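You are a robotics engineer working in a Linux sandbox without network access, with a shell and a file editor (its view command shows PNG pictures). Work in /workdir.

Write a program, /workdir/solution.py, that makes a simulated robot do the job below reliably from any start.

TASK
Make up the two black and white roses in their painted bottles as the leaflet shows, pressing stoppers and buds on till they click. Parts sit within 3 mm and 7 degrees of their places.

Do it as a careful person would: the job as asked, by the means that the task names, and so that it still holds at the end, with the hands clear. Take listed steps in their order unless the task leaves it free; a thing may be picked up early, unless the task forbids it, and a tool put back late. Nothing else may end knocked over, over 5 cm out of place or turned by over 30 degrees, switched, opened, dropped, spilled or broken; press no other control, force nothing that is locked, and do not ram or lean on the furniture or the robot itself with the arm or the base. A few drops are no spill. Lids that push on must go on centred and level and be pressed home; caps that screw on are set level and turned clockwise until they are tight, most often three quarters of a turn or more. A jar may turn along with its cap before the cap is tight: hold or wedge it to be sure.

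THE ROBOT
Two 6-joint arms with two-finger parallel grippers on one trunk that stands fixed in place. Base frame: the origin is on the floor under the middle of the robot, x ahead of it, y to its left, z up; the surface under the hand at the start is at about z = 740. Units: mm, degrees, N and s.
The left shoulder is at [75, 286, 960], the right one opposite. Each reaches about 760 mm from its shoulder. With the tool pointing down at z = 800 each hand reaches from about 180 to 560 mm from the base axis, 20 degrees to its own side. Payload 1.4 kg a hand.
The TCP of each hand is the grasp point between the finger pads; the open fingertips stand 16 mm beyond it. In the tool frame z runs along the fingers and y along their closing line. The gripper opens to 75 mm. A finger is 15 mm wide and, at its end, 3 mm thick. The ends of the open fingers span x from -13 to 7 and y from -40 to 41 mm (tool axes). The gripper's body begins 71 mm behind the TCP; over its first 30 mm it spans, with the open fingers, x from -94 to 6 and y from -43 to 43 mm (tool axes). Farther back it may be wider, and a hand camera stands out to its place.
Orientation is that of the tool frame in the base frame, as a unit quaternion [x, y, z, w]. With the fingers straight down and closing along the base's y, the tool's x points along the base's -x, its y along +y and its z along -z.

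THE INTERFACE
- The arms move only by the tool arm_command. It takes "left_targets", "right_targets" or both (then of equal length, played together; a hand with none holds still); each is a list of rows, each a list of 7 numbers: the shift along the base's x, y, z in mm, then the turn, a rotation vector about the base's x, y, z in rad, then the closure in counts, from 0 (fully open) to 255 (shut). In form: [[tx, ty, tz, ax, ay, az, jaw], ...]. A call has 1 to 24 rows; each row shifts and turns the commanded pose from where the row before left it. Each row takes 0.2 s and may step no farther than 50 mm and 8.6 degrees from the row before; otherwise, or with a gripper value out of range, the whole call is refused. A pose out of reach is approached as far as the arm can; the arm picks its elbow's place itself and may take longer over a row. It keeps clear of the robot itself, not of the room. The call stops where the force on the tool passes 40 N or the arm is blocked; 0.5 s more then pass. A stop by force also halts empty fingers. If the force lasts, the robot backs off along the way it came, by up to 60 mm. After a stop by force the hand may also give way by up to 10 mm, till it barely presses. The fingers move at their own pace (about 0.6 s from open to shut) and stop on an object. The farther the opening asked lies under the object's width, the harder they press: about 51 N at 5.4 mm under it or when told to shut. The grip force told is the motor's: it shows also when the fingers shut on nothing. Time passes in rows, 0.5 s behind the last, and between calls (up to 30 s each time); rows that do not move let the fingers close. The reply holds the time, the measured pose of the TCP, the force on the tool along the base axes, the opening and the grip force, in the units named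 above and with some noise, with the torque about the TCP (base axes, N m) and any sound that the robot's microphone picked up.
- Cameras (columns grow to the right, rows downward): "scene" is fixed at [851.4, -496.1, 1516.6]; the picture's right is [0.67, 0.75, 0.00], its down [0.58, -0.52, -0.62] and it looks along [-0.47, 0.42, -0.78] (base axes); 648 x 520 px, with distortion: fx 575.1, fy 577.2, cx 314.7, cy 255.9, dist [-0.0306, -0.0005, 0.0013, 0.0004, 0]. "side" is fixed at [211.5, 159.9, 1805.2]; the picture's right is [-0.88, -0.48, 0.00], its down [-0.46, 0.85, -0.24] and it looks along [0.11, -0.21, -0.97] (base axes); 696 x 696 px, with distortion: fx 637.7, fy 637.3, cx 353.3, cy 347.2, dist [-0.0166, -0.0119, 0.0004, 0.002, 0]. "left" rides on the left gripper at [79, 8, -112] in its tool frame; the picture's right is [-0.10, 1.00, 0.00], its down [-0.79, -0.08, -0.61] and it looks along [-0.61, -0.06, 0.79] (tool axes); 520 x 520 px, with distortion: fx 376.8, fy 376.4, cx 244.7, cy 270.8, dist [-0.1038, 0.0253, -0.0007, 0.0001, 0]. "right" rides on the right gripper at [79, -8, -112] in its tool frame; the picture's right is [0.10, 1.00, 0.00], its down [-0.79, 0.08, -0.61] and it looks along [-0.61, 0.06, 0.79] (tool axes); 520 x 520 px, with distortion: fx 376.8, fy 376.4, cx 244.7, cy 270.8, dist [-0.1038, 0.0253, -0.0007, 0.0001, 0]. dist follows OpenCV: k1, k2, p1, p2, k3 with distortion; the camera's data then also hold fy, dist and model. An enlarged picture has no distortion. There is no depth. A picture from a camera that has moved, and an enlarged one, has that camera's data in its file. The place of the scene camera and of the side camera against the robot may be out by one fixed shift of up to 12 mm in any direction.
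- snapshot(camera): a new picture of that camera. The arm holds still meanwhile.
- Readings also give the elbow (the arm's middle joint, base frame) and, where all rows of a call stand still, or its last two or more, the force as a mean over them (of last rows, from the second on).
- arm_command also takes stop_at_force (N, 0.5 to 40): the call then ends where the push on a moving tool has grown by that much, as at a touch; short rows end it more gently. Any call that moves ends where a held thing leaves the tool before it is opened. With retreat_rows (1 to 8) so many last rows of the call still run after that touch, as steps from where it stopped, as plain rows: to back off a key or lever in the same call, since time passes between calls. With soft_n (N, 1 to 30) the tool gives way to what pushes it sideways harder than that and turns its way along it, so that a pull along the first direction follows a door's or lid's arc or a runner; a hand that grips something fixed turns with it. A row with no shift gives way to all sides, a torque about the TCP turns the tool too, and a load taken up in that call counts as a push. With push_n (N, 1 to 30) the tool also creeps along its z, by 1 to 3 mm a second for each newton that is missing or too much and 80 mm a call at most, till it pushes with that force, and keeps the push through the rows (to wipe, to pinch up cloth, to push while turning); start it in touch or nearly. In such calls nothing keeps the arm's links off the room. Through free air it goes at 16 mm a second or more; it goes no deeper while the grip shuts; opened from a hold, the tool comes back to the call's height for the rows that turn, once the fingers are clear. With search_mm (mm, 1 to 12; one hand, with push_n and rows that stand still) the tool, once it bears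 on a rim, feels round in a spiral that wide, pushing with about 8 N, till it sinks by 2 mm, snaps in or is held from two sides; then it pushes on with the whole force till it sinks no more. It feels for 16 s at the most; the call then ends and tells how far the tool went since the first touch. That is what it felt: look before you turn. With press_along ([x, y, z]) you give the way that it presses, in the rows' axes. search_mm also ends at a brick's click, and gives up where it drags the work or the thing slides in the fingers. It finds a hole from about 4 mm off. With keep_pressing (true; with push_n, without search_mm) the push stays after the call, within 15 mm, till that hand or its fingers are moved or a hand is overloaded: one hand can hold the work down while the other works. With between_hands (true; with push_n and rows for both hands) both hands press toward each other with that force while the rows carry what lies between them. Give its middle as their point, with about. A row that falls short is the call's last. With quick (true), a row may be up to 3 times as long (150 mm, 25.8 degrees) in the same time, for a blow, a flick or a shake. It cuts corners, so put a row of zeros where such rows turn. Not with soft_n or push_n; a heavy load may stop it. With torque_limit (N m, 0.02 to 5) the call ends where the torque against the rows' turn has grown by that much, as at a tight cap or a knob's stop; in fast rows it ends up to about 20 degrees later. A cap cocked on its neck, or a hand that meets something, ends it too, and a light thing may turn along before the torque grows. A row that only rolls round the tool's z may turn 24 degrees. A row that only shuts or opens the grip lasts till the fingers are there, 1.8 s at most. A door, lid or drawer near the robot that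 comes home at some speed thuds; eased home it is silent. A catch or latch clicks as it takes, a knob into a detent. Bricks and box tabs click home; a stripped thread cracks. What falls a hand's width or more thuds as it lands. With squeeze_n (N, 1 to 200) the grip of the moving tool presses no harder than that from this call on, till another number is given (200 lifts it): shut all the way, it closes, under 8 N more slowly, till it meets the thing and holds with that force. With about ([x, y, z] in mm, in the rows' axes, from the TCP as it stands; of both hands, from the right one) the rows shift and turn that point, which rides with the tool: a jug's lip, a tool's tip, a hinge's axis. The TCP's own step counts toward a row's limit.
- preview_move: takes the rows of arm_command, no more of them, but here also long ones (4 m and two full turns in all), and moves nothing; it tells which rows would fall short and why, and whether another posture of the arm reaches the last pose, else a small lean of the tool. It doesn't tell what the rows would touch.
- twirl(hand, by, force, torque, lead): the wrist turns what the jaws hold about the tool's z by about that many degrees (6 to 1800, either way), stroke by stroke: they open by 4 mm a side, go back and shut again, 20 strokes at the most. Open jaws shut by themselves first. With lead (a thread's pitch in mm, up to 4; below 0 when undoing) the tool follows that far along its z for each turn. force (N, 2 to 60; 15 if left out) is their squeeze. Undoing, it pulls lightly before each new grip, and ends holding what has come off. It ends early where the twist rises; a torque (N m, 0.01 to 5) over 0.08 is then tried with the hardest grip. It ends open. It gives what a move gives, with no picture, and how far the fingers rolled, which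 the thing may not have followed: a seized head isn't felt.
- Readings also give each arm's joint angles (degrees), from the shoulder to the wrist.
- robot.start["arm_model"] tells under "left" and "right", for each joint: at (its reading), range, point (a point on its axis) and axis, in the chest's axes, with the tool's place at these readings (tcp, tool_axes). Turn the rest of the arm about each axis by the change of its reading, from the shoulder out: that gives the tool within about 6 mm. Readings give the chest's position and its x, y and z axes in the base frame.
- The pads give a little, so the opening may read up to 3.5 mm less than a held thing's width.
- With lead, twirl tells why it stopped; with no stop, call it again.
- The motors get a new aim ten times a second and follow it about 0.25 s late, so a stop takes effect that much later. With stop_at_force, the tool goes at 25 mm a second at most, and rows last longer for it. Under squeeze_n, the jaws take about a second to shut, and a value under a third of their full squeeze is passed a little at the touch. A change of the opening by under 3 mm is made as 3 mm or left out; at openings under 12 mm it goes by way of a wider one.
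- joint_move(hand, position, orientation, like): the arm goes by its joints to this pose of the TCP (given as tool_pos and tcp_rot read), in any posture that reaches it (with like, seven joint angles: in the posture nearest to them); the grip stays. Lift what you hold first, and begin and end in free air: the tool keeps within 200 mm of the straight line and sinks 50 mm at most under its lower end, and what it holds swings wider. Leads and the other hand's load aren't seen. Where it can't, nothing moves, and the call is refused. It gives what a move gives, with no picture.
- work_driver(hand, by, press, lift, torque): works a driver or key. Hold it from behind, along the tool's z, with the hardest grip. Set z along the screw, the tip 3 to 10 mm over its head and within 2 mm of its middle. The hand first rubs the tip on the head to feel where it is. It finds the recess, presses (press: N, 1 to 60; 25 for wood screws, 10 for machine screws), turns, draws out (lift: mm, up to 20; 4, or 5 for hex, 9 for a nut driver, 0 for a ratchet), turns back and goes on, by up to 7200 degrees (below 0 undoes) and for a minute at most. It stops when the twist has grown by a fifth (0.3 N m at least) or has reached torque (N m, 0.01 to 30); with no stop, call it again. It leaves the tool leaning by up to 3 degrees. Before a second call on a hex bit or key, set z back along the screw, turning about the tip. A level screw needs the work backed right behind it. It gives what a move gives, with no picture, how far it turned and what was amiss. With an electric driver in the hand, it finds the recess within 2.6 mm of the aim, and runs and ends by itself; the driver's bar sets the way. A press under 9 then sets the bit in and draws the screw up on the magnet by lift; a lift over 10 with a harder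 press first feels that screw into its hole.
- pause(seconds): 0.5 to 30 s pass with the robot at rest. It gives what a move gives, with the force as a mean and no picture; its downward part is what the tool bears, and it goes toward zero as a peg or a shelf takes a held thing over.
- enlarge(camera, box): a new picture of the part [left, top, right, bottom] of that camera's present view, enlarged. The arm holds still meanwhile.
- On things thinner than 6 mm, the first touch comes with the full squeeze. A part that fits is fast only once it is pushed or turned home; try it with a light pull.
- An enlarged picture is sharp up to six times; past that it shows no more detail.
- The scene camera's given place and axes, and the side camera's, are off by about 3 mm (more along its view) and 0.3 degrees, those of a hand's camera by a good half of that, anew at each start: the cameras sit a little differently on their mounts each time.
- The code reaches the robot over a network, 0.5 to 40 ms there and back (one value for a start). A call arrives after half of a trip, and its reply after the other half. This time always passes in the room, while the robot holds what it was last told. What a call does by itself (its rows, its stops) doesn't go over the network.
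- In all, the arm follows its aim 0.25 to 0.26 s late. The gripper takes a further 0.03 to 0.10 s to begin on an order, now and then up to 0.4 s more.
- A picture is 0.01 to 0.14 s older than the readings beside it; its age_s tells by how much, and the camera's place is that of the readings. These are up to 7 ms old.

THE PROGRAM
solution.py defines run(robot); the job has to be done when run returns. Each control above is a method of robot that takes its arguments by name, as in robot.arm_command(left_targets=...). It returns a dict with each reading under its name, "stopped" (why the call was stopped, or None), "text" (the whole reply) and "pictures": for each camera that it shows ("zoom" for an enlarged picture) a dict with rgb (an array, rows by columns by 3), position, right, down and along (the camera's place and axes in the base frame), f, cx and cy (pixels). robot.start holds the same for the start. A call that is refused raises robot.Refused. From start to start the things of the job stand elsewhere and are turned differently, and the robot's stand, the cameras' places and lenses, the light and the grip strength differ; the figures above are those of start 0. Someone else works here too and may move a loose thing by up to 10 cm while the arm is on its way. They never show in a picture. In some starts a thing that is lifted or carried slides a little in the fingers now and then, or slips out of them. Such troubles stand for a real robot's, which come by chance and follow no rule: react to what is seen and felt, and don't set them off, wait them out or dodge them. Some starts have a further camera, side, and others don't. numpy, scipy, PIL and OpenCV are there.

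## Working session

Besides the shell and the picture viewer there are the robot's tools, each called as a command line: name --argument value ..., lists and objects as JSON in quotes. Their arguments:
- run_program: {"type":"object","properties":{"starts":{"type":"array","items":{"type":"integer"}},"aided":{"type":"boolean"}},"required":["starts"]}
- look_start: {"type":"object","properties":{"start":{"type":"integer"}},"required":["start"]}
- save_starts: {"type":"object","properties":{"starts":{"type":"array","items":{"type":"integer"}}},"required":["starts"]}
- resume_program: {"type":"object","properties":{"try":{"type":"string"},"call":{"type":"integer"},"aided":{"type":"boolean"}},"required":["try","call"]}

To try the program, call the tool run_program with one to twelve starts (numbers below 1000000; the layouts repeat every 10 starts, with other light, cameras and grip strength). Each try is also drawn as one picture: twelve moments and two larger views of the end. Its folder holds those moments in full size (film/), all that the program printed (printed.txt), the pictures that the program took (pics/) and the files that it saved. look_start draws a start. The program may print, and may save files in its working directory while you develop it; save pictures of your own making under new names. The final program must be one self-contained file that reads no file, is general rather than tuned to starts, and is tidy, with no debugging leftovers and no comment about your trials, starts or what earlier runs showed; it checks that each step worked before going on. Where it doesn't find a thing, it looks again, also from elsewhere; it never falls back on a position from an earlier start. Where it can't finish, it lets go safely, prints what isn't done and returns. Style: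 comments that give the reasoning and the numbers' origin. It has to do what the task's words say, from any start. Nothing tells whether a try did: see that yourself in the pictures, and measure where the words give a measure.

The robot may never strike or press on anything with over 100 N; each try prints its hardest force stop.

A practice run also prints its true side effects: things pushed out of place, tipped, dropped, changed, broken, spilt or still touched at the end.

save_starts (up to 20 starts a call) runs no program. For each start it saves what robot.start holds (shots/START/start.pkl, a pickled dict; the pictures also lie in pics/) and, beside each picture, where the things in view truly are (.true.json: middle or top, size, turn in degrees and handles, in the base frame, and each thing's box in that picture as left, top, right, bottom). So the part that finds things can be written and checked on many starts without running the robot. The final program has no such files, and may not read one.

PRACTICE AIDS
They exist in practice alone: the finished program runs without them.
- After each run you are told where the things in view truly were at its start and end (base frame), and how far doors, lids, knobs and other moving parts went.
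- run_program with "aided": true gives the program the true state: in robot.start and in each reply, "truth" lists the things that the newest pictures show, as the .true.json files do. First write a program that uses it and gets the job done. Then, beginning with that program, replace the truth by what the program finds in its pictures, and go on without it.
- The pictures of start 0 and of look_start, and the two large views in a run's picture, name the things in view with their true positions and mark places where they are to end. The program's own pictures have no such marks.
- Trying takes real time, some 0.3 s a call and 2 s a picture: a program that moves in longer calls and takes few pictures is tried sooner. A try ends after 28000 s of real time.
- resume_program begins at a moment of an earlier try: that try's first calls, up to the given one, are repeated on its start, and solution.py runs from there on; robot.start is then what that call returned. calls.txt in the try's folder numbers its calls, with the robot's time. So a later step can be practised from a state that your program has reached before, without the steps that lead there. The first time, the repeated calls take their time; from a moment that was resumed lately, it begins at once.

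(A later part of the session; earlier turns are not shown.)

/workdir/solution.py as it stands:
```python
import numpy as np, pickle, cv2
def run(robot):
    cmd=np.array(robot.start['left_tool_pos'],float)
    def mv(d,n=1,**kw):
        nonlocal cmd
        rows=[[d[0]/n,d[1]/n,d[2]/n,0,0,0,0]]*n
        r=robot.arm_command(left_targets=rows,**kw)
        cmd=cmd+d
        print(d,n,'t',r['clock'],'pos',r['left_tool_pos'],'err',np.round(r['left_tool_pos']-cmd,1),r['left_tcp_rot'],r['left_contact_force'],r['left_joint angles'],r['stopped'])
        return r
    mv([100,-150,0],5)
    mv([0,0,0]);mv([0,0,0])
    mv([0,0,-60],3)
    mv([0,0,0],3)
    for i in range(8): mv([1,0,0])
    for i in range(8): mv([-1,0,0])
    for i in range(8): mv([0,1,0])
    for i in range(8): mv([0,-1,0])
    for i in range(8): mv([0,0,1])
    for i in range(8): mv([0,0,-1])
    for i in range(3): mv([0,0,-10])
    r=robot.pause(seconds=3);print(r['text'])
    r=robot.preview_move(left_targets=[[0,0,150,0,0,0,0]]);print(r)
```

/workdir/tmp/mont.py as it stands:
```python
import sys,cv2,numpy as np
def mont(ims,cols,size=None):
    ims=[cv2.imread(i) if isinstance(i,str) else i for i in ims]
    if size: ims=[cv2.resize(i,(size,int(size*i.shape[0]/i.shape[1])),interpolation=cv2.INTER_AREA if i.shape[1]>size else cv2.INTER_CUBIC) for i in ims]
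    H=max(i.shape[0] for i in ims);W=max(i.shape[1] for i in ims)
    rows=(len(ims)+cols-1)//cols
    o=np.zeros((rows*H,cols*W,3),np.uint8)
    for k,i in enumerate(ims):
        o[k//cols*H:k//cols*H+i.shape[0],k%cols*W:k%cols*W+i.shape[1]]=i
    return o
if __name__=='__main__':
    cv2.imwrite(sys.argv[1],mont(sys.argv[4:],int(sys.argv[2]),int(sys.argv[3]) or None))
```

```bash
cd /workdir; d=$(ls -d runs/*|tail -1); cut -c1-220 $d/printed.txt
```

```text
[100, -150, 0] 5 t 1.6 pos [371.1, 301.1, 967.7] err [ 0.7  0.3 -1.2] [0.011, 1.0, -0.001, 0.0] [-5.2, 0.1, -2.8] [-0.1, 18.2, 0.0, 86.1, 75.6, 89.9, -1.3] None
[0, 0, 0] 1 t 2.3 pos [369.1, 298.4, 968.3] err [-1.3 -2.4 -0.6] [0.0, 1.0, -0.001, -0.004] [-6.1, -1.0, -2.5] [0.2, 18.4, 0.0, 85.9, 76.3, 89.9, 0.3] None
[0, 0, 0] 1 t 3.1 pos [369.1, 298.4, 968.4] err [-1.3 -2.4 -0.5] [-0.001, 1.0, -0.001, -0.004] [-5.3, 0.5, -2.2] [0.2, 18.4, 0.0, 85.9, 76.3, 89.9, 0.3] None
[0, 0, -60] 3 t 4.2 pos [369.0, 299.7, 916.8] err [-1.4 -1.1  7.9] [-0.003, 1.0, -0.001, -0.01] [-0.2, -0.1, 1.4] [0.0, 20.2, 0.0, 95.4, 65.6, 89.9, 0.2] None
[0, 0, 0] 3 t 5.3 pos [373.8, 299.7, 915.8] err [ 3.4 -1.1  6.9] [-0.003, 1.0, -0.001, -0.001] [-0.6, -0.3, 2.8] [0.0, 20.2, 0.0, 95.4, 64.4, 89.9, 0.2] None
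[1, 0, 0] 1 t 6.1 pos [373.7, 299.7, 915.7] err [ 2.3 -1.1  6.8] [-0.003, 1.0, -0.001, -0.001] [0.6, 0.5, 1.8] [0.0, 20.2, 0.0, 95.4, 64.4, 89.9, 0.2] None
[1, 0, 0] 1 t 6.8 pos [373.7, 299.7, 915.7] err [ 1.3 -1.1  6.8] [-0.003, 1.0, -0.001, -0.001] [-0.3, -0.4, 2.4] [0.0, 20.2, 0.0, 95.5, 64.4, 89.9, 0.2] None
[1, 0, 0] 1 t 7.5 pos [373.5, 299.8, 914.6] err [ 0.1 -1.   5.7] [-0.003, 1.0, -0.001, -0.003] [-2.6, -0.3, 0.3] [-0.1, 20.4, 0.0, 95.4, 64.5, 89.9, 0.2] None
[1, 0, 0] 1 t 8.3 pos [373.5, 300.0, 914.5] err [-0.9 -0.8  5.6] [-0.003, 1.0, -0.001, -0.003] [-3.5, -0.3, 0.2] [-0.1, 20.4, 0.0, 95.4, 64.5, 89.9, 0.2] None
[1, 0, 0] 1 t 9.0 pos [373.5, 299.7, 913.7] err [-1.9 -1.1  4.8] [-0.003, 1.0, -0.001, -0.004] [-3.8, -1.2, -0.7] [-0.1, 20.6, 0.0, 95.4, 64.5, 89.9, 0.2] None
[1, 0, 0] 1 t 9.7 pos [373.0, 299.8, 912.8] err [-3.4 -1.   3.9] [-0.003, 1.0, -0.001, -0.006] [-4.7, -0.2, -0.7] [-0.1, 20.8, 0.0, 95.4, 64.5, 89.9, 0.2] None
[1, 0, 0] 1 t 10.5 pos [373.0, 299.9, 911.2] err [-4.4 -0.9  2.3] [-0.003, 1.0, -0.001, -0.009] [-5.7, -0.7, -1.1] [-0.1, 21.1, 0.0, 95.4, 64.5, 89.9, 0.2] None
[1, 0, 0] 1 t 11.2 pos [373.9, 299.6, 911.6] err [-4.5 -1.2  2.7] [-0.003, 1.0, -0.001, -0.008] [-5.4, -0.3, -2.1] [-0.1, 21.2, 0.0, 95.2, 64.5, 89.9, 0.2] None
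[-1, 0, 0] 1 t 11.9 pos [374.0, 299.7, 911.6] err [-3.4 -1.1  2.7] [-0.003, 1.0, -0.001, -0.008] [-3.4, 0.2, -1.2] [-0.1, 21.2, 0.0, 95.2, 64.5, 89.9, 0.2] None
[-1, 0, 0] 1 t 12.7 pos [374.1, 299.7, 911.6] err [-2.3 -1.1  2.7] [-0.003, 1.0, -0.001, -0.007] [-2.4, -0.4, 1.5] [-0.1, 21.2, 0.0, 95.2, 64.5, 89.9, 0.2] None
[-1, 0, 0] 1 t 13.4 pos [374.2, 299.8, 911.6] err [-1.2 -1.   2.7] [-0.003, 1.0, -0.001, -0.007] [-1.2, -0.6, -0.2] [-0.1, 21.2, 0.0, 95.2, 64.5, 89.9, 0.2] None
[-1, 0, 0] 1 t 14.1 pos [374.2, 299.7, 911.5] err [-0.2 -1.1  2.6] [-0.003, 1.0, -0.001, -0.007] [-0.2, -0.4, 0.5] [-0.1, 21.2, 0.0, 95.2, 64.4, 89.9, 0.2] None
[-1, 0, 0] 1 t 14.9 pos [374.2, 299.6, 911.6] err [ 0.8 -1.2  2.7] [-0.003, 1.0, -0.001, -0.007] [0.8, 0.2, -0.1] [-0.1, 21.2, 0.0, 95.2, 64.4, 89.9, 0.2] None
[-1, 0, 0] 1 t 15.6 pos [374.1, 299.8, 911.6] err [ 1.7 -1.   2.7] [-0.003, 1.0, -0.001, -0.007] [2.2, -0.3, 0.9] [-0.1, 21.1, 0.0, 95.2, 64.4, 89.9, 0.2] None
[-1, 0, 0] 1 t 16.3 pos [372.6, 299.9, 910.4] err [ 1.2 -0.9  1.5] [-0.003, 1.0, -0.001, -0.01] [3.0, -0.2, 1.3] [-0.1, 21.1, 0.0, 95.5, 64.4, 89.9, 0.2] None
[-1, 0, 0] 1 t 17.1 pos [372.2, 300.0, 910.0] err [ 1.8 -0.8  1.1] [-0.003, 1.0, -0.001, -0.01] [3.4, -0.3, 0.7] [-0.1, 21.1, 0.0, 95.6, 64.4, 89.9, 0.2] None
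[0, 1, 0] 1 t 17.8 pos [370.9, 300.4, 909.5] err [ 0.5 -1.4  0.6] [-0.003, 1.0, -0.001, -0.011] [3.1, -1.2, 0.4] [-0.1, 21.1, 0.0, 95.9, 64.4, 89.9, 0.2] None
[0, 1, 0] 1 t 18.6 pos [370.9, 300.5, 909.4] err [ 0.5 -2.3  0.5] [-0.003, 1.0, -0.001, -0.011] [3.4, -0.2, 0.4] [-0.1, 21.1, 0.0, 95.9, 64.3, 89.9, 0.2] None
[0, 1, 0] 1 t 19.3 pos [370.3, 300.6, 908.7] err [-0.1 -3.2 -0.2] [-0.004, 1.0, -0.001, -0.013] [4.9, -2.1, 0.3] [-0.2, 21.1, 0.0, 96.1, 64.3, 89.9, 0.2] None
[0, 1, 0] 1 t 20.0 pos [370.3, 301.0, 908.6] err [-0.1 -3.8 -0.3] [-0.004, 1.0, -0.001, -0.013] [3.2, -0.5, 0.5] [-0.3, 21.1, 0.0, 96.1, 64.3, 89.9, 0.2] None
[0, 1, 0] 1 t 20.8 pos [370.1, 302.6, 908.5] err [-0.3 -3.2 -0.4] [-0.006, 1.0, -0.001, -0.013] [3.8, -1.2, 0.0] [-0.6, 21.1, 0.0, 96.1, 64.3, 89.9, 0.2] None
[0, 1, 0] 1 t 21.5 pos [370.1, 303.4, 908.5] err [-0.3 -3.4 -0.4] [-0.007, 1.0, -0.001, -0.013] [2.3, -0.6, 1.6] [-0.7, 21.1, 0.0, 96.1, 64.3, 89.9, 0.1] None
[0, 1, 0] 1 t 22.2 pos [370.4, 304.8, 908.5] err [ 0.  -3.  -0.4] [-0.007, 1.0, -0.001, -0.013] [1.6, -0.4, 1.3] [-0.9, 21.1, 0.0, 96.1, 64.2, 89.9, -0.2] None
[0, 1, 0] 1 t 22.9 pos [370.2, 306.5, 908.6] err [-0.2 -2.3 -0.3] [-0.007, 1.0, -0.001, -0.013] [0.4, -0.3, 0.5] [-1.2, 21.1, 0.0, 96.1, 64.2, 89.9, -0.4] None
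[0, -1, 0] 1 t 23.7 pos [370.2, 306.6, 908.6] err [-0.2 -1.2 -0.3] [-0.006, 1.0, -0.001, -0.013] [2.4, -0.4, 0.3] [-1.2, 21.1, 0.0, 96.1, 64.2, 89.9, -0.5] None
[0, -1, 0] 1 t 24.4 pos [370.3, 305.8, 908.5] err [-0.1 -1.  -0.4] [-0.005, 1.0, -0.001, -0.013] [2.0, -0.4, 0.9] [-1.1, 21.1, 0.0, 96.1, 64.2, 89.9, -0.4] None
[0, -1, 0] 1 t 25.2 pos [370.3, 305.6, 908.5] err [-0.1 -0.2 -0.4] [-0.005, 1.0, -0.001, -0.013] [3.0, 0.8, 0.4] [-1.0, 21.1, 0.0, 96.1, 64.2, 89.9, -0.4] None
[0, -1, 0] 1 t 25.9 pos [370.2, 305.1, 908.5] err [-0.2  0.3 -0.4] [-0.005, 1.0, -0.001, -0.013] [2.2, -0.2, 0.2] [-1.0, 21.1, 0.0, 96.1, 64.2, 89.9, -0.4] None
[0, -1, 0] 1 t 26.6 pos [370.2, 304.9, 908.4] err [-0.2  1.1 -0.5] [-0.004, 1.0, -0.001, -0.013] [2.0, 0.7, 1.7] [-0.9, 21.1, 0.0, 96.2, 64.2, 89.9, -0.4] None
[0, -1, 0] 1 t 27.4 pos [370.1, 304.7, 908.4] err [-0.3  1.9 -0.5] [-0.004, 1.0, -0.001, -0.013] [0.7, 0.6, 0.5] [-0.9, 21.1, 0.0, 96.2, 64.2, 89.9, -0.4] None
[0, -1, 0] 1 t 28.1 pos [370.2, 304.5, 908.3] err [-0.2  2.7 -0.6] [-0.004, 1.0, -0.001, -0.013] [0.3, 0.7, 0.5] [-0.8, 21.1, 0.0, 96.2, 64.2, 89.9, -0.4] None
[0, -1, 0] 1 t 28.8 pos [370.1, 303.2, 908.4] err [-0.3  2.4 -0.5] [-0.003, 1.0, -0.001, -0.013] [1.3, 0.8, 0.0] [-0.6, 21.1, 0.0, 96.2, 64.2, 89.9, -0.3] None
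[0, 0, 1] 1 t 29.6 pos [370.0, 303.1, 908.5] err [-0.4  2.3 -1.4] [-0.003, 1.0, -0.001, -0.013] [2.0, 1.0, 0.2] [-0.6, 21.1, 0.0, 96.2, 64.2, 89.9, -0.3] None
[0, 0, 1] 1 t 30.3 pos [369.8, 303.1, 908.6] err [-0.6  2.3 -2.3] [-0.003, 1.0, -0.001, -0.013] [1.2, 1.2, -1.3] [-0.6, 21.1, 0.0, 96.2, 64.3, 89.9, -0.3] None
[0, 0, 1] 1 t 31.1 pos [369.6, 302.9, 908.7] err [-0.8  2.1 -3.2] [-0.003, 1.0, -0.001, -0.014] [-0.8, 1.2, -1.5] [-0.6, 21.1, 0.0, 96.1, 64.4, 89.9, -0.3] None
[0, 0, 1] 1 t 31.8 pos [369.7, 303.0, 908.7] err [-0.7  2.2 -4.2] [-0.003, 1.0, -0.001, -0.014] [-2.4, 1.3, -2.2] [-0.6, 21.1, 0.0, 96.1, 64.4, 89.9, -0.2] None
[0, 0, 1] 1 t 32.5 pos [369.7, 303.1, 908.8] err [-0.7  2.3 -5.1] [-0.003, 1.0, -0.001, -0.014] [-0.9, 0.6, -0.4] [-0.6, 21.1, 0.0, 96.1, 64.4, 89.9, -0.3] None
[0, 0, 1] 1 t 33.3 pos [368.9, 303.0, 909.0] err [-1.5  2.2 -5.9] [-0.003, 1.0, -0.001, -0.015] [-1.0, 0.4, -2.4] [-0.6, 21.1, 0.0, 96.1, 64.6, 89.9, -0.3] None
[0, 0, 1] 1 t 34.0 pos [368.3, 303.2, 909.2] err [-2.1  2.4 -6.7] [-0.003, 1.0, -0.001, -0.017] [-1.4, 0.4, -1.8] [-0.6, 21.0, 0.0, 96.1, 64.8, 89.9, -0.3] None
[0, 0, 1] 1 t 34.7 pos [367.3, 302.9, 909.6] err [-3.1  2.1 -7.3] [-0.003, 1.0, -0.001, -0.018] [-0.6, 0.9, -2.0] [-0.6, 21.0, 0.0, 96.1, 65.0, 89.9, -0.2] None
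[0, 0, -1] 1 t 35.5 pos [367.4, 302.9, 909.6] err [-3.   2.1 -6.3] [-0.003, 1.0, -0.001, -0.018] [-0.5, -0.2, -1.6] [-0.6, 21.0, 0.0, 96.1, 65.0, 89.9, -0.2] None
[0, 0, -1] 1 t 36.2 pos [367.7, 302.8, 909.5] err [-2.7  2.  -5.4] [-0.003, 1.0, -0.001, -0.018] [-1.0, 0.9, -2.5] [-0.6, 21.0, 0.0, 96.1, 65.0, 89.9, -0.2] None
[0, 0, -1] 1 t 36.9 pos [367.8, 302.7, 909.5] err [-2.6  1.9 -4.4] [-0.003, 1.0, -0.001, -0.017] [1.0, 1.7, -1.5] [-0.5, 21.0, 0.0, 96.1, 64.9, 89.9, -0.2] None
[0, 0, -1] 1 t 37.7 pos [367.9, 302.7, 909.4] err [-2.5  1.9 -3.5] [-0.003, 1.0, -0.001, -0.017] [1.4, 1.5, 0.4] [-0.5, 21.0, 0.0, 96.1, 64.8, 89.9, -0.2] None
[0, 0, -1] 1 t 38.4 pos [368.3, 302.7, 909.3] err [-2.1  1.9 -2.6] [-0.003, 1.0, -0.001, -0.017] [2.3, 0.2, -0.2] [-0.5, 21.0, 0.0, 96.1, 64.7, 89.9, -0.2] None
[0, 0, -1] 1 t 39.1 pos [368.6, 302.7, 909.6] err [-1.8  1.9 -1.3] [-0.003, 1.0, -0.001, -0.016] [2.5, 0.2, 1.1] [-0.5, 21.0, 0.0, 96.1, 64.7, 89.9, -0.2] None
[0, 0, -1] 1 t 39.9 pos [369.3, 302.5, 909.2] err [-1.1  1.7 -0.7] [-0.003, 1.0, -0.001, -0.015] [1.0, -0.1, 0.3] [-0.5, 21.0, 0.0, 96.1, 64.5, 89.9, -0.2] None
[0, 0, -1] 1 t 40.6 pos [370.0, 302.7, 908.9] err [-0.4  1.9  0. ] [-0.003, 1.0, -0.001, -0.013] [2.3, -0.4, 1.0] [-0.5, 21.0, 0.0, 96.1, 64.4, 89.9, -0.2] None
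[0, 0, -10] 1 t 41.3 pos [369.1, 302.6, 902.1] err [-1.3  1.8  3.2] [-0.002, 1.0, -0.001, -0.011] [3.0, 0.3, 2.7] [-0.5, 21.1, 0.0, 97.6, 62.6, 89.9, -0.2] None
[0, 0, -10] 1 t 42.1 pos [369.2, 302.5, 894.9] err [-1.2  1.7  6. ] [-0.003, 1.0, -0.001, -0.007] [0.5, 1.1, 1.7] [-0.5, 21.1, 0.0, 99.2, 60.5, 89.9, -0.2] None
[0, 0, -10] 1 t 42.8 pos [370.4, 302.5, 888.1] err [0.  1.7 9.2] [-0.003, 1.0, -0.001, -0.003] [-0.7, 0.8, 2.5] [-0.5, 21.2, 0.0, 100.6, 58.5, 89.9, -0.2] None
clock: 46.3
left_tool_pos: [371.5, 302.5, 886.7]
left_tcp_rot: [-0.003, 1.0, -0.001, 0.001]
left_contact_force: [0.2, 0.4, 1.9]
left_mean force: [0.05, 0.9, 2.15]
left_torque: [0.02, 0.04, -0.04]
left_finger_gap: 75.0
left_finger_force: 0.0
left_joint angles: [-0.5, 21.2, 0.0, 100.8, 57.9, 89.9, -0.2]
left_elbow: [176.1, 301.0, 1206.1]
right_tool_pos: [338.3, -202.5, 972.2]
right_tcp_rot: [-0.002, 1.0, 0.007, 0.001]
right_contact_force: [0.0, -0.1, -0.6]
right_mean force: [-0.04, 0.03, 0.02]
right_torque: [-0.04, 0.03, 0.0]
right_finger_gap: 75.0
right_finger_force: 0.1
right_joint angles: [16.5, 13.9, 0.0, 90.7, 75.1, 89.2, 16.3]
right_elbow: [140.2, -275.9, 1216.1]
chest position: [0.2, -0.1, 960.0]
chest axes: [[1.0, 0.0, 0.0], [0.0, 1.0, 0.0], [0.0, 0.0, 1.0]]
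{'stopped': None, 'text': 'left hand would fall short: row 1 (row 1: joint 4 at its end (1 is at the shoulder); short by 13.0 mm and 0.0 degrees; no clear posture reaches the last pose from here; it does with the tool tu
```

```bash
cd /workdir; mkdir -p src; cat > src/kin0.py <<'E'
import numpy as np, cv2, pickle
from scipy.spatial.transform import Rotation as Rot
def unit(v):
    v=np.asarray(v,float); return v/np.linalg.norm(v,axis=-1,keepdims=True)
def rot(v): return cv2.Rodrigues(np.asarray(v,float))[0]
def rotvec(R): return Rot.from_matrix(R).as_rotvec()
def pose(R,p):
    T=np.eye(4);T[:3,:3]=R;T[:3,3]=p;return T
JI=[0,1,3,4,5,6]
class Kin:
    def __init__(s,m,chest):
        s.q0=np.array(m['at'])[JI]; s.ax=unit(np.array(m['axis'])[JI]); s.pt=np.array(m['point'])[JI]+chest
        s.lim=np.array(m['range'])[JI]
        s.T0=pose(Rot.from_matrix(np.array(m['tool_axes']).T).as_matrix(),np.array(m['tcp'])+chest)
    def fk(s,q,full=False):
        T=np.eye(4);A=[];P=[]
        for a,p,d in zip(s.ax,s.pt,np.radians(q-s.q0)):
            A.append(T[:3,:3]@a);P.append(T[:3,:3]@p+T[:3,3])
            R=rot(a*d);T=T@pose(R,p-R@p)
        T=T@s.T0
        return (T,np.array(A),np.array(P)) if full else T
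    def jac(s,q):
        T,A,P=s.fk(q,True)
        return T,np.vstack([np.cross(A,T[:3,3]-P).T,A.T])*np.pi/180
    def ik(s,G,q):
        q=q.copy()
        for i in range(60):
            T,J=s.jac(q)
            e=np.r_[G[:3,3]-T[:3,3],200*rotvec(G[:3,:3]@T[:3,:3].T)]
            J[3:]*=200
            d=np.linalg.solve(J.T@J+1e-3*np.eye(6),J.T@e)
            q+=d*min(1,15/np.abs(d).max()) if np.abs(d).max()>0 else 0
            if np.abs(d).max()<1e-4:break
        return q
def tcp(r,h): return pose(Rot.from_quat(r[h+'_tcp_rot']).as_matrix(),r[h+'_tool_pos'])
def qread(r,h): return np.array(r[h+'_joint angles'])[JI]
def row(A,B,j=0): return [float(x) for x in np.r_[B[:3,3]-A[:3,3],rotvec(B[:3,:3]@A[:3,:3].T)]]+[j]
E
python3 - <<'E'
import sys;sys.path.insert(0,'src')
from kin0 import *
np.set_printoptions(precision=2,suppress=True,linewidth=200)
for i in (0,1,2,3):
  s=pickle.load(open(f'shots/{i}/start.pkl','rb'))
  for h in('left','right'):
    k=Kin(s['arm_model'][h],np.array([0,0,960.]))
    T,A,P=k.fk(np.array([0,0,90,90,90,0.]),True)
    print(i,h,T[:3,3],rotvec(T[:3,:3]),P.ravel(),'\n    ',A.ravel())
    c=s['pictures'][h];C=pose(np.array([c['right'],c['down'],c['along']]).T,c['position'])
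    X=np.linalg.inv(k.T0)@C
    print('    cam',X[:3,3],np.degrees(rotvec(X[:3,:3])))
E
```

```text
0 left [ 280.96  299.99 1043.72] [ 0.   -3.14  0.  ] [  60.    300.    919.1    80.02  300.    960.     79.99  300.01 1224.02  325.04  299.98 1284.03  364.47  299.99 1209.99  324.97  299.99 1174.72] 
     [ 0.  0. -1. -0.  1.  0. -0.  1. -0. -0.  1.  0.  1.  0. -0.  0.  0.  1.]
    cam [  78.4     7.77 -112.11] [-28.47 -31.34  91.87]
0 right [ 281.01 -299.97 1043.74] [0.   3.14 0.  ] [  60.   -300.    919.1    79.96 -300.    960.     79.94 -300.01 1224.01  325.03 -299.97 1284.03  364.49 -300.04 1210.04  324.98 -300.05 1174.72] 
     [ 0.  0.  1.  0.  1.  0.  0.  1. -0.  0.  1. -0. -1.  0. -0.  0.  0. -1.]
    cam [  79.43   -7.79 -113.3 ] [-30.59 -27.72  81.21]
1 left [ 281.    300.04 1043.73] [ 0.   -3.14  0.  ] [  60.    300.    919.1    79.98  299.99  960.     80.01  299.94 1224.05  325.    299.95 1284.04  364.5   300.01 1209.98  324.95  300.02 1174.72] 
     [ 0.  0. -1. -0.  1.  0. -0.  1. -0. -0.  1. -0.  1. -0. -0.  0.  0.  1.]
    cam [  78.76    7.18 -112.05] [-28.4  -31.35  91.88]
1 right [ 281.05 -300.   1043.67] [0.   3.14 0.  ] [  60.   -300.    919.1    80.01 -300.02  960.     79.95 -299.98 1224.04  324.96 -300.   1284.    364.5  -300.02 1209.99  325.02 -299.97 1174.69] 
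     [ 0.  0.  1. -0.  1.  0. -0.  1. -0. -0.  1. -0. -1. -0. -0.  0.  0. -1.]
    cam [  79.08   -7.47 -112.99] [-30.54 -27.72  81.19]
2 left [ 280.97  300.01 1043.66] [ 0.   -3.14  0.  ] [  60.    300.    919.1    80.    299.96  960.     79.96  299.96 1224.04  324.98  299.98 1284.01  364.45  300.01 1210.04  324.95  300.04 1174.71] 
     [ 0.  0. -1. -0.  1.  0. -0.  1.  0. -0.  1. -0.  1.  0. -0.  0.  0.  1.]
    cam [  78.97    7.36 -112.23] [-28.43 -31.42  91.64]
2 right [ 280.94 -300.   1043.64] [ 0.   -3.14 -0.  ] [  60.   -300.    919.1    80.04 -299.97  960.     80.01 -299.97 1224.02  324.98 -299.89 1284.01  364.54 -299.98 1209.92  324.98 -300.   1174.7 ] 
     [ 0.  0.  1. -0.  1.  0. -0.  1.  0. -0.  1.  0. -1. -0.  0. -0.  0. -1.]
    cam [  78.82   -7.45 -113.1 ] [-30.55 -27.76  81.  ]
3 left [ 280.98  300.03 1043.69] [-0.    3.14  0.  ] [  60.    300.    919.1    80.03  300.    960.     79.96  299.92 1223.99  324.98  299.98 1283.99  364.53  299.98 1210.01  325.    300.01 1174.68] 
     [ 0.  0. -1. -0.  1.  0. -0.  1. -0. -0.  1. -0.  1.  0.  0. -0. -0.  1.]
    cam [  79.32    7.48 -112.34] [-28.47 -31.29  91.8 ]
3 right [ 280.98 -299.99 1043.69] [0.   3.14 0.  ] [  60.   -300.    919.1    80.02 -300.    960.     80.01 -299.98 1223.98  325.01 -299.95 1284.01  364.52 -299.94 1210.    324.95 -299.99 1174.71] 
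     [ 0.  0.  1.  0.  1.  0.  0.  1.  0.  0.  1.  0. -1.  0.  0.  0.  0. -1.]
    cam [  78.48   -7.69 -113.3 ] [-30.61 -27.66  81.13]
```

```bash
cd /workdir; cat > tmp/e1.py <<'E'
def run(robot):
    st=robot.start
    K={h:Kin(st['arm_model'][h],np.array([0,0,960.])) for h in('left','right')}
    cmd={h:qread(st,h) for h in K}
    log=[]
    def goq(h,q,hold=0,tag=''):
        k=K[h];q0=cmd[h]
        n=1
        while True:
            Ts=[k.fk(q0+(q-q0)*i/n) for i in range(n+1)]
            rows=[row(a,b) for a,b in zip(Ts,Ts[1:])]
            if all(np.linalg.norm(r[:3])<40 and np.linalg.norm(r[3:6])<.13 for r in rows):break
            n+=1
        rows+=[[0]*7]*hold
        for i in range(0,len(rows),24):
            r=robot.arm_command(**{h+'_targets':rows[i:i+24]})
            if r['stopped']:print('STOP',r['stopped'])
        cmd[h]=q.copy()
        r.pop('truth',None)
        log.append(dict(h=h,cmd=q.copy(),r=r,tag=tag))
        return r
    rng=np.random.default_rng(1)
    D=np.diag([-1.,1,-1])
    for h,sg in(('left',1),('right',-1)):
        o='right' if h=='left' else 'left'
        goq(o,np.array([-40,0,90,85,90,0.]))
        n=0
        while n<26:
            p=np.array([rng.uniform(260,480),sg*rng.uniform(-60,260),rng.uniform(900,1000)])
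            R=rot([0,0,rng.uniform(-1.4,1.4)])@rot([rng.uniform(-.5,.5),rng.uniform(-.5,.4),0])@D
            G=pose(R,p);q=K[h].ik(G,np.array([20,20,90,60,90,0.]))
            if np.abs(K[h].fk(q)-G).max()>.01 or (q<K[h].lim[:,0]+4).any() or (q>K[h].lim[:,1]-4).any():continue
            c=p+R@[79,0,-112];a=R@[-.61,0,.79]
            if a[2]>-.45: continue
            hit=c+a*(760-c[2])/a[2]
            if np.linalg.norm(hit[:2]-[480,0])>170: continue
            ok=all(K[h].fk(cmd[h]+(q-cmd[h])*t)[2,3]>890 for t in np.linspace(0,1,10))
            if not ok: continue
            r=goq(h,q,2,'view')
            s=robot.snapshot(camera=h); log[-1]['pic']=s['pictures'][h]
            n+=1
        if h=='left':
            q=K[h].ik(pose(rot([0,-.2,0])@D,[420,50,950]),np.array([20,20,90,60,90,0.]))
            goq(h,q,3)
            for st_ in [.25]*12+[-.25]*24+[.25]*18:
                goq(h,cmd[h]+st_,0,'ramp')
    pickle.dump((log,st['pictures'],st['arm_model']),open('log.pkl','wb'))
E
cat src/kin0.py tmp/e1.py > solution.py
```

```text
(no output)
```

run_program --starts '[6,1,14]'

```text
start 6: the program ran to its end; ended at 188 s after 161 calls; force stops 0; side effects: none; picture: runs/007_start6/film.png
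truly, at the start (base frame, mm): bud bottle middle [518.0, 114.0, 806.0], turned 82.0 degrees; leaf sprig middle [573.0, 282.0, 763.0], turned -83.0 degrees; stem sleeve middle [364.0, -334.0, 763.0], turned 148.0 degrees; calyx middle [370.0, 119.0, 754.0], turned 60.0 degrees; large petal cup middle [440.0, -195.0, 762.0], turned 143.0 degrees; medium petal cup middle [460.0, 238.0, 762.0], turned -129.0 degrees; small petal cup middle [501.0, -407.0, 752.0], turned 24.0 degrees; bud bottle middle [566.0, -122.0, 796.0], turned 117.0 degrees; leaf sprig middle [392.0, -133.0, 763.0], turned -2.0 degrees; stem sleeve middle [473.0, 184.0, 763.0], turned -25.0 degrees; calyx middle [404.0, -281.0, 754.0], turned 30.0 degrees; large petal cup middle [295.0, 219.0, 762.0], turned 73.0 degrees; medium petal cup middle [643.0, -270.0, 753.0], turned -178.0 degrees; small petal cup middle [273.0, 85.0, 753.0], turned 143.0 degrees; name plate middle [545.0, -5.0, 772.0], turned -90.0 degrees; stopper stem middle [525.0, 235.0, 809.0], turned -90.0 degrees
truly, at the end (base frame, mm): bud bottle middle [518.0, 114.0, 806.0], turned 82.0 degrees; leaf sprig middle [573.0, 282.0, 763.0], turned -83.0 degrees; stem sleeve middle [364.0, -334.0, 763.0], turned 148.0 degrees; calyx middle [370.0, 119.0, 754.0], turned 60.0 degrees; large petal cup middle [440.0, -195.0, 762.0], turned 143.0 degrees; medium petal cup middle [460.0, 238.0, 762.0], turned -129.0 degrees; small petal cup middle [501.0, -407.0, 752.0], turned 24.0 degrees; bud bottle middle [566.0, -122.0, 796.0], turned 117.0 degrees; leaf sprig middle [392.0, -133.0, 763.0], turned -2.0 degrees; stem sleeve middle [473.0, 184.0, 763.0], turned -25.0 degrees; calyx middle [404.0, -281.0, 754.0], turned 30.0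 degrees; large petal cup middle [295.0, 219.0, 762.0], turned 73.0 degrees; medium petal cup middle [643.0, -270.0, 753.0], turned -178.0 degrees; small petal cup middle [273.0, 85.0, 753.0], turned 143.0 degrees; name plate middle [545.0, -5.0, 772.0], turned -90.0 degrees; stopper stem middle [525.0, 235.0, 809.0], turned -90.0 degrees

start 1: the program ran to its end; ended at 185 s after 161 calls; force stops 0; side effects: none; picture: runs/007_start1/film.png
truly, at the start (base frame, mm): bud bottle middle [545.0, 95.0, 806.0], turned -104.0 degrees; leaf sprig middle [663.0, 256.0, 754.0], turned -12.0 degrees; stem sleeve middle [354.0, -97.0, 763.0], turned -175.0 degrees; calyx middle [491.0, 155.0, 754.0], turned 70.0 degrees; large petal cup middle [458.0, -286.0, 762.0], turned -72.0 degrees; medium petal cup middle [272.0, 288.0, 755.0], turned 156.0 degrees; small petal cup middle [571.0, -407.0, 752.0], turned -86.0 degrees; bud bottle middle [541.0, -67.0, 796.0], turned 180.0 degrees; leaf sprig middle [643.0, -368.0, 754.0], turned -28.0 degrees; stem sleeve middle [309.0, 114.0, 763.0], turned -137.0 degrees; calyx middle [520.0, -401.0, 745.0], turned -115.0 degrees; large petal cup middle [395.0, 330.0, 762.0], turned 93.0 degrees; medium petal cup middle [459.0, -175.0, 762.0], turned 100.0 degrees; small petal cup middle [409.0, 143.0, 761.0], turned 65.0 degrees; name plate middle [545.0, -5.0, 772.0], turned -90.0 degrees; stopper stem middle [525.0, 235.0, 809.0], turned -90.0 degrees
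truly, at the end (base frame, mm): bud bottle middle [545.0, 95.0, 806.0], turned -104.0 degrees; leaf sprig middle [663.0, 256.0, 754.0], turned -12.0 degrees; stem sleeve middle [354.0, -97.0, 763.0], turned -175.0 degrees; calyx middle [491.0, 155.0, 754.0], turned 70.0 degrees; large petal cup middle [458.0, -286.0, 762.0], turned -72.0 degrees; medium petal cup middle [272.0, 288.0, 755.0], turned 156.0 degrees; small petal cup middle [571.0, -407.0, 752.0], turned -86.0 degrees; bud bottle middle [541.0, -67.0, 796.0], turned 180.0 degrees; leaf sprig middle [643.0, -368.0, 754.0], turned -28.0 degrees; stem sleeve middle [309.0, 114.0, 763.0], turned -137.0 degrees; calyx middle [520.0, -401.0, 745.0], turned -115.0 degrees; large petal cup middle [395.0, 330.0, 762.0], turned 93.0 degrees; medium petal cup middle [459.0, -175.0, 762.0], turned 100.0 degrees; small petal cup middle [409.0, 143.0, 761.0], turned 65.0 degrees; name plate middle [545.0, -5.0, 772.0], turned -90.0 degrees; stopper stem middle [525.0, 235.0, 809.0], turned -90.0 degrees

start 14: the program ran to its end; ended at 189 s after 161 calls; force stops 0; side effects: none; picture: runs/007_start14/film.png
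truly, at the start (base frame, mm): bud bottle middle [500.0, 270.0, 806.0], turned 3.0 degrees; leaf sprig middle [564.0, 5.0, 763.0], turned -6.0 degrees; stem sleeve middle [550.0, -209.0, 763.0], turned -80.0 degrees; calyx middle [440.0, 134.0, 754.0], turned -172.0 degrees; large petal cup middle [311.0, -154.0, 762.0], turned -21.0 degrees; medium petal cup middle [312.0, 57.0, 762.0], turned -65.0 degrees; small petal cup middle [510.0, -158.0, 761.0], turned -19.0 degrees; bud bottle middle [497.0, -222.0, 796.0], turned -150.0 degrees; leaf sprig middle [540.0, -407.0, 763.0], turned -151.0 degrees; stem sleeve middle [343.0, -46.0, 763.0], turned 129.0 degrees; calyx middle [458.0, -284.0, 754.0], turned 117.0 degrees; large petal cup middle [405.0, 214.0, 762.0], turned 87.0 degrees; medium petal cup middle [389.0, -214.0, 762.0], turned -114.0 degrees; small petal cup middle [298.0, 281.0, 761.0], turned 58.0 degrees; name plate middle [545.0, -55.0, 772.0], turned -90.0 degrees; stopper stem middle [525.0, 185.0, 809.0], turned -90.0 degrees
truly, at the end (base frame, mm): bud bottle middle [500.0, 270.0, 806.0], turned 3.0 degrees; leaf sprig middle [564.0, 5.0, 763.0], turned -6.0 degrees; stem sleeve middle [550.0, -209.0, 763.0], turned -80.0 degrees; calyx middle [440.0, 134.0, 754.0], turned -172.0 degrees; large petal cup middle [311.0, -154.0, 762.0], turned -21.0 degrees; medium petal cup middle [312.0, 57.0, 762.0], turned -65.0 degrees; small petal cup middle [510.0, -158.0, 761.0], turned -19.0 degrees; bud bottle middle [497.0, -222.0, 796.0], turned -150.0 degrees; leaf sprig middle [540.0, -407.0, 763.0], turned -151.0 degrees; stem sleeve middle [343.0, -46.0, 763.0], turned 129.0 degrees; calyx middle [458.0, -284.0, 754.0], turned 117.0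 degrees; large petal cup middle [405.0, 214.0, 762.0], turned 87.0 degrees; medium petal cup middle [389.0, -214.0, 762.0], turned -114.0 degrees; small petal cup middle [298.0, 281.0, 761.0], turned 58.0 degrees; name plate middle [545.0, -55.0, 772.0], turned -90.0 degrees; stopper stem middle [525.0, 185.0, 809.0], turned -90.0 degrees
```

```bash
cd /workdir; ls runs/ runs/*_start6 | head -40; ls
```

```text
runs/:
002_start2
003_start0
004_start6
005_start6
006_start6
007_start1
007_start14
007_start6

runs/004_start6:
calls.txt
film
film.png
pics
printed.txt
solution.py

runs/005_start6:
calls.txt
film
film.png
pics
printed.txt
solution.py

runs/006_start6:
calls.txt
film
film.png
pics
printed.txt
solution.py

runs/007_start6:
calls.txt
film
film.png
log.pkl
pics
pics
runs
shots
solution.py
src
start0
tmp
```

```bash
cd /workdir; python3 tmp/mont.py tmp/a.png 6 320 $(ls runs/007_start6/pics/*_left.png | head -7|tail -6) $(ls runs/007_start6/pics/*_right.png | head -7|tail -6)
cat > tmp/ramp.py <<'E'
import sys;sys.path.insert(0,'src')
from kin0 import *
np.set_printoptions(precision=2,suppress=True,linewidth=200)
def qfine(k,r,h):
    q=qread(r,h).copy();q0=q.copy();G=tcp(r,h)
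    for i in range(3):
        T,J=k.jac(q)
        e=np.r_[(G[:3,3]-T[:3,3])/.1,rotvec(G[:3,:3]@T[:3,:3].T)/.0007,(q0-q)/.03]
        A=np.vstack([J[:3]/.1,J[3:]/.0007,np.eye(6)/.03])
        q=q+np.linalg.lstsq(A,e,rcond=None)[0]
    return q,e
if __name__=='__main__':
  for d in sys.argv[1:]:
    log,pics,am=pickle.load(open(d+'/log.pkl','rb'))
    K={h:Kin(am[h],np.array([0,0,960.])) for h in am}
    prev={}
    c0=None
    for l in log:
        h=l['h'];q,e=qfine(K[h],l['r'],h)
        if l['tag']=='ramp':
            if c0 is None:c0=l['cmd']
            print('ramp',round(l['cmd'][0]-c0[0],2),q-c0,'lag',l['cmd']-q)
        elif h in prev and d==sys.argv[1] and h=='left': print(h,'move',np.round(l['cmd']-prev[h]),'lag',l['cmd']-q, np.abs(e).max().round(1))
        prev[h]=l['cmd']
E
python3 tmp/ramp.py runs/007_start6
```

```text
left move [-29. -33.  52. -18. -32.  42.] lag [-0.48 -1.09  0.53 -0.5  -0.85  0.6 ] 1.2
left move [ 43.  16. -21.  26.  33. -20.] lag [ 0.32  1.06 -0.8   0.33  0.66 -0.68] 1.1
left move [-38.  -6.  -3. -12. -16.  10.] lag [-0.19 -1.71 -0.68 -0.76 -0.65  0.3 ] 1.4
left move [32. 14. -7.  1. -6. 23.] lag [-0.15  0.75 -1.25  0.62 -0.6   0.41] 1.1
left move [-27.   1.   3. -21.  -4.  61.] lag [-0.09  1.    0.66 -0.55 -0.59  0.79] 1.3
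left move [  7. -18.  27.   6.  -8.   4.] lag [ 0.8  -0.97  0.26  0.42 -0.84  1.08] 1.5
left move [ -9.   1.  -4.   0.  16. -72.] lag [-0.32 -0.07 -0.74  0.27  0.5  -0.68] 1.7
left move [ 20.   9. -18.  13. -22.  40.] lag [ 0.71  0.8  -0.58  0.05 -0.83  1.3 ] 1.9
left move [  5.  17. -16.  13.  11.  -3.] lag [ 0.64  0.84 -0.35  0.18  0.47 -0.25] 0.9
left move [  1. -36.  46. -42.  23.  12.] lag [ 0.39 -0.52  0.78 -1.4   0.96  0.64] 0.9
left move [ -25.   26.  -35.   12.  -24. -100.] lag [ 0.13  0.78 -0.49  0.38 -0.58 -0.58] 0.9
left move [ 10. -12.   7.  20.  13.  70.] lag [ 0.56 -1.28  0.65  0.68  0.44  0.88] 1.7
left move [  5.  14. -22.  -9.  -0.  59.] lag [ 0.34  1.47 -1.51 -0.58  0.59  0.6 ] 1.3
left move [ 10.  -3.   9.  12.   4. -41.] lag [ 0.38 -1.51  0.79  0.23  0.71 -0.74] 1.7
left move [-12. -13.  21.  -8.  -9.   6.] lag [-0.03 -1.69  0.55 -0.29 -0.68  0.51] 2.1
left move [ -7.  12. -17.  -4.   5.   6.] lag [ 0.02  0.52  0.15 -0.93  0.58  0.84] 1.5
left move [ 12.  -3.   1.  10. -10. -76.] lag [ 0.35 -1.64  1.11  0.31 -0.9  -0.99] 1.0
left move [ 13. -13.  25. -17.  35.  75.] lag [ 0.71 -1.07  0.55 -0.46  0.98  0.91] 1.8
left move [-32.  -1.   6. -11. -16. -95.] lag [-0.07 -1.47  1.19 -0.89 -0.53 -0.59] 1.4
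left move [ 25.  23. -34.  31. -23.  84.] lag [ 0.4   0.91 -0.67  0.45 -0.84  1.04] 1.7
left move [ -0. -12.   8.  -0.  24. -15.] lag [ 0.06 -1.47  1.24  0.07  0.71 -1.14] 0.9
left move [ -3.  23. -23.  -1.  19. -58.] lag [-0.32  1.24 -1.08 -0.41  0.97 -0.86] 1.3
left move [ -9. -10.   5.  -1. -47.  37.] lag [-0.57 -1.23  0.2  -0.46 -1.03  0.49] 1.7
left move [ -2.  -6.   3.  11.  43. -37.] lag [-0.52 -1.58  0.45  1.    1.09 -0.92] 1.9
left move [  8.  -6.  18.  -7. -20.  69.] lag [ 0.63 -1.62  1.09 -0.89 -0.57  1.18] 1.2
left move [ -3.  16. -30.  -3.   5. -10.] lag [ 0.14  0.79 -0.49 -0.28  0.68 -0.17] 1.8
ramp 0.0 [-0.29 -0.84  0.26  0.06 -0.72 -0.04] lag [ 0.29  0.84 -0.26 -0.06  0.72  0.04]
ramp 0.25 [-0.18 -0.67  0.26  0.05 -0.56 -0.04] lag [ 0.43  0.92 -0.01  0.2   0.81  0.29]
ramp 0.5 [-0.02  0.03  0.27  0.09 -0.42  0.04] lag [0.52 0.47 0.23 0.41 0.92 0.46]
ramp 0.75 [ 0.29  0.12  0.45  0.16 -0.02  0.03] lag [0.46 0.63 0.3  0.59 0.77 0.72]
ramp 1.0 [0.34 0.13 0.56 0.27 0.18 0.26] lag [0.66 0.87 0.44 0.73 0.82 0.74]
ramp 1.25 [0.57 0.16 0.57 0.47 0.37 0.36] lag [0.68 1.09 0.68 0.78 0.88 0.89]
ramp 1.5 [0.82 0.34 0.58 0.69 0.68 0.54] lag [0.68 1.16 0.92 0.81 0.82 0.96]
ramp 1.75 [1.17 0.66 0.77 1.07 0.99 1.11] lag [0.58 1.09 0.98 0.68 0.76 0.64]
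ramp 2.0 [1.42 0.72 1.77 1.19 1.18 1.2 ] lag [0.58 1.28 0.23 0.81 0.82 0.8 ]
ramp 2.25 [1.68 1.23 1.76 1.78 1.35 1.45] lag [0.57 1.02 0.49 0.47 0.9  0.8 ]
ramp 2.5 [1.9  1.33 1.75 2.07 1.46 1.88] lag [0.6  1.17 0.75 0.43 1.04 0.62]
ramp 2.75 [2.22 1.64 1.77 2.37 2.   1.95] lag [0.53 1.11 0.98 0.38 0.75 0.8 ]
ramp 2.5 [2.19 1.64 1.79 2.41 2.05 1.93] lag [0.31 0.86 0.71 0.09 0.45 0.57]
ramp 2.25 [2.01 1.63 1.78 2.41 1.97 1.95] lag [ 0.24  0.62  0.47 -0.16  0.28  0.3 ]
ramp 2.0 [1.94 1.63 1.77 2.4  1.97 1.92] lag [ 0.06  0.37  0.23 -0.4   0.03  0.08]
ramp 1.75 [1.88 1.6  1.78 2.26 1.97 1.88] lag [-0.13  0.15 -0.03 -0.51 -0.22 -0.13]
ramp 1.5 [1.68 1.57 1.77 2.26 1.87 1.85] lag [-0.18 -0.07 -0.27 -0.76 -0.37 -0.35]
ramp 1.25 [1.45 1.58 1.71 2.21 1.72 1.84] lag [-0.2  -0.33 -0.46 -0.96 -0.47 -0.59]
ramp 1.0 [1.29 1.52 1.66 1.47 1.44 1.43] lag [-0.29 -0.52 -0.66 -0.47 -0.44 -0.43]
ramp 0.75 [1.09 1.52 1.66 1.29 1.17 1.44] lag [-0.34 -0.77 -0.91 -0.54 -0.42 -0.69]
ramp 0.5 [0.61 1.54 1.56 0.88 0.85 0.84] lag [-0.11 -1.04 -1.06 -0.38 -0.35 -0.34]
ramp 0.25 [0.59 1.52 1.17 0.39 0.78 0.74] lag [-0.34 -1.27 -0.92 -0.14 -0.53 -0.49]
ramp 0.0 [0.29 1.48 1.07 0.28 0.46 0.76] lag [-0.29 -1.48 -1.07 -0.28 -0.46 -0.76]
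ramp -0.25 [0.1  1.43 1.04 0.07 0.36 0.35] lag [-0.35 -1.68 -1.29 -0.32 -0.61 -0.6 ]
ramp -0.5 [-0.3   1.14  0.76 -0.13 -0.15 -0.16] lag [-0.2  -1.64 -1.26 -0.37 -0.35 -0.34]
ramp -0.75 [-0.38  0.86  0.38 -0.23 -0.34 -0.16] lag [-0.37 -1.61 -1.13 -0.52 -0.41 -0.59]
ramp -1.0 [-0.57  0.74 -0.06 -0.34 -0.42 -0.26] lag [-0.43 -1.74 -0.94 -0.66 -0.58 -0.74]
ramp -1.25 [-0.76  0.53 -0.26 -0.44 -0.57 -0.46] lag [-0.49 -1.78 -0.99 -0.81 -0.68 -0.79]
ramp -1.5 [-1.06  0.05 -0.42 -0.82 -0.73 -0.89] lag [-0.44 -1.55 -1.08 -0.68 -0.77 -0.61]
ramp -1.75 [-1.66  0.06 -0.62 -1.1  -1.36 -1.43] lag [-0.09 -1.81 -1.13 -0.65 -0.39 -0.32]
ramp -2.0 [-1.93 -0.25 -1.14 -1.22 -1.68 -1.55] lag [-0.07 -1.75 -0.86 -0.78 -0.32 -0.45]
ramp -2.25 [-2.09 -0.68 -1.14 -1.62 -2.01 -1.74] lag [-0.16 -1.57 -1.11 -0.63 -0.24 -0.51]
ramp -2.5 [-2.1  -0.98 -1.26 -2.05 -2.02 -2.08] lag [-0.4  -1.52 -1.24 -0.45 -0.48 -0.42]
ramp -2.75 [-2.39 -1.35 -1.52 -2.43 -2.22 -2.06] lag [-0.36 -1.4  -1.23 -0.32 -0.53 -0.69]
ramp -3.0 [-2.61 -1.65 -2.22 -2.61 -2.46 -2.33] lag [-0.39 -1.35 -0.78 -0.39 -0.54 -0.67]
ramp -3.25 [-2.82 -1.63 -2.71 -2.6  -2.73 -2.68] lag [-0.43 -1.62 -0.54 -0.65 -0.52 -0.57]
ramp -3.0 [-2.82 -1.63 -2.81 -2.6  -2.71 -2.68] lag [-0.18 -1.37 -0.19 -0.4  -0.29 -0.32]
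ramp -2.75 [-2.77 -1.63 -2.8  -2.6  -2.66 -2.66] lag [ 0.02 -1.12  0.05 -0.15 -0.09 -0.09]
ramp -2.5 [-2.59 -1.63 -2.81 -2.62 -2.62 -2.69] lag [ 0.09 -0.87  0.31  0.12  0.12  0.19]
ramp -2.25 [-2.51 -1.64 -2.33 -2.63 -2.63 -2.65] lag [ 0.26 -0.61  0.08  0.38  0.38  0.4 ]
ramp -2.0 [-2.34 -1.63 -2.22 -2.61 -2.46 -2.36] lag [ 0.34 -0.37  0.22  0.61  0.46  0.36]
ramp -1.75 [-2.27 -1.6  -1.93 -2.6  -2.48 -2.37] lag [ 0.52 -0.15  0.18  0.85  0.73  0.62]
ramp -1.5 [-1.87 -1.6  -1.74 -2.2  -2.14 -1.94] lag [0.37 0.1  0.24 0.7  0.64 0.44]
ramp -1.25 [-1.83 -1.59 -1.76 -1.95 -2.05 -1.92] lag [0.58 0.34 0.51 0.7  0.8  0.67]
ramp -1.0 [-1.58 -1.56 -1.75 -1.81 -1.76 -1.65] lag [0.58 0.56 0.75 0.81 0.76 0.65]
ramp -0.75 [-1.41 -1.57 -1.43 -1.52 -1.63 -1.36] lag [0.66 0.82 0.68 0.77 0.88 0.61]
ramp -0.5 [-0.89 -1.56 -1.17 -1.26 -1.09 -0.96] lag [0.39 1.06 0.67 0.76 0.59 0.46]
ramp -0.25 [-0.88 -0.98 -1.14 -0.42 -1.07 -0.87] lag [0.63 0.73 0.89 0.17 0.82 0.62]
ramp 0.0 [-0.43 -0.76 -1.14 -0.13 -0.83 -0.46] lag [0.43 0.76 1.14 0.13 0.83 0.46]
ramp 0.25 [-0.09 -0.75 -0.75 -0.04 -0.55 -0.35] lag [0.34 1.   1.   0.29 0.8  0.6 ]
ramp 0.5 [ 0.16 -0.78 -0.26  0.16 -0.22 -0.07] lag [0.34 1.28 0.76 0.34 0.72 0.57]
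ramp 0.75 [ 0.22 -0.66 -0.12  0.21  0.02  0.12] lag [0.53 1.41 0.87 0.54 0.73 0.63]
ramp 1.0 [ 0.66 -0.22  0.38  0.66  0.35  0.29] lag [0.34 1.22 0.62 0.34 0.65 0.71]
ramp 1.25 [ 0.83 -0.11  0.63  0.79  0.57  0.65] lag [0.42 1.36 0.62 0.46 0.68 0.6 ]
left move [-76. -40.  29.  11.  -8. -35.] lag [-0.69 -1.2   1.17  0.61 -0.83 -1.47] 1.4
```

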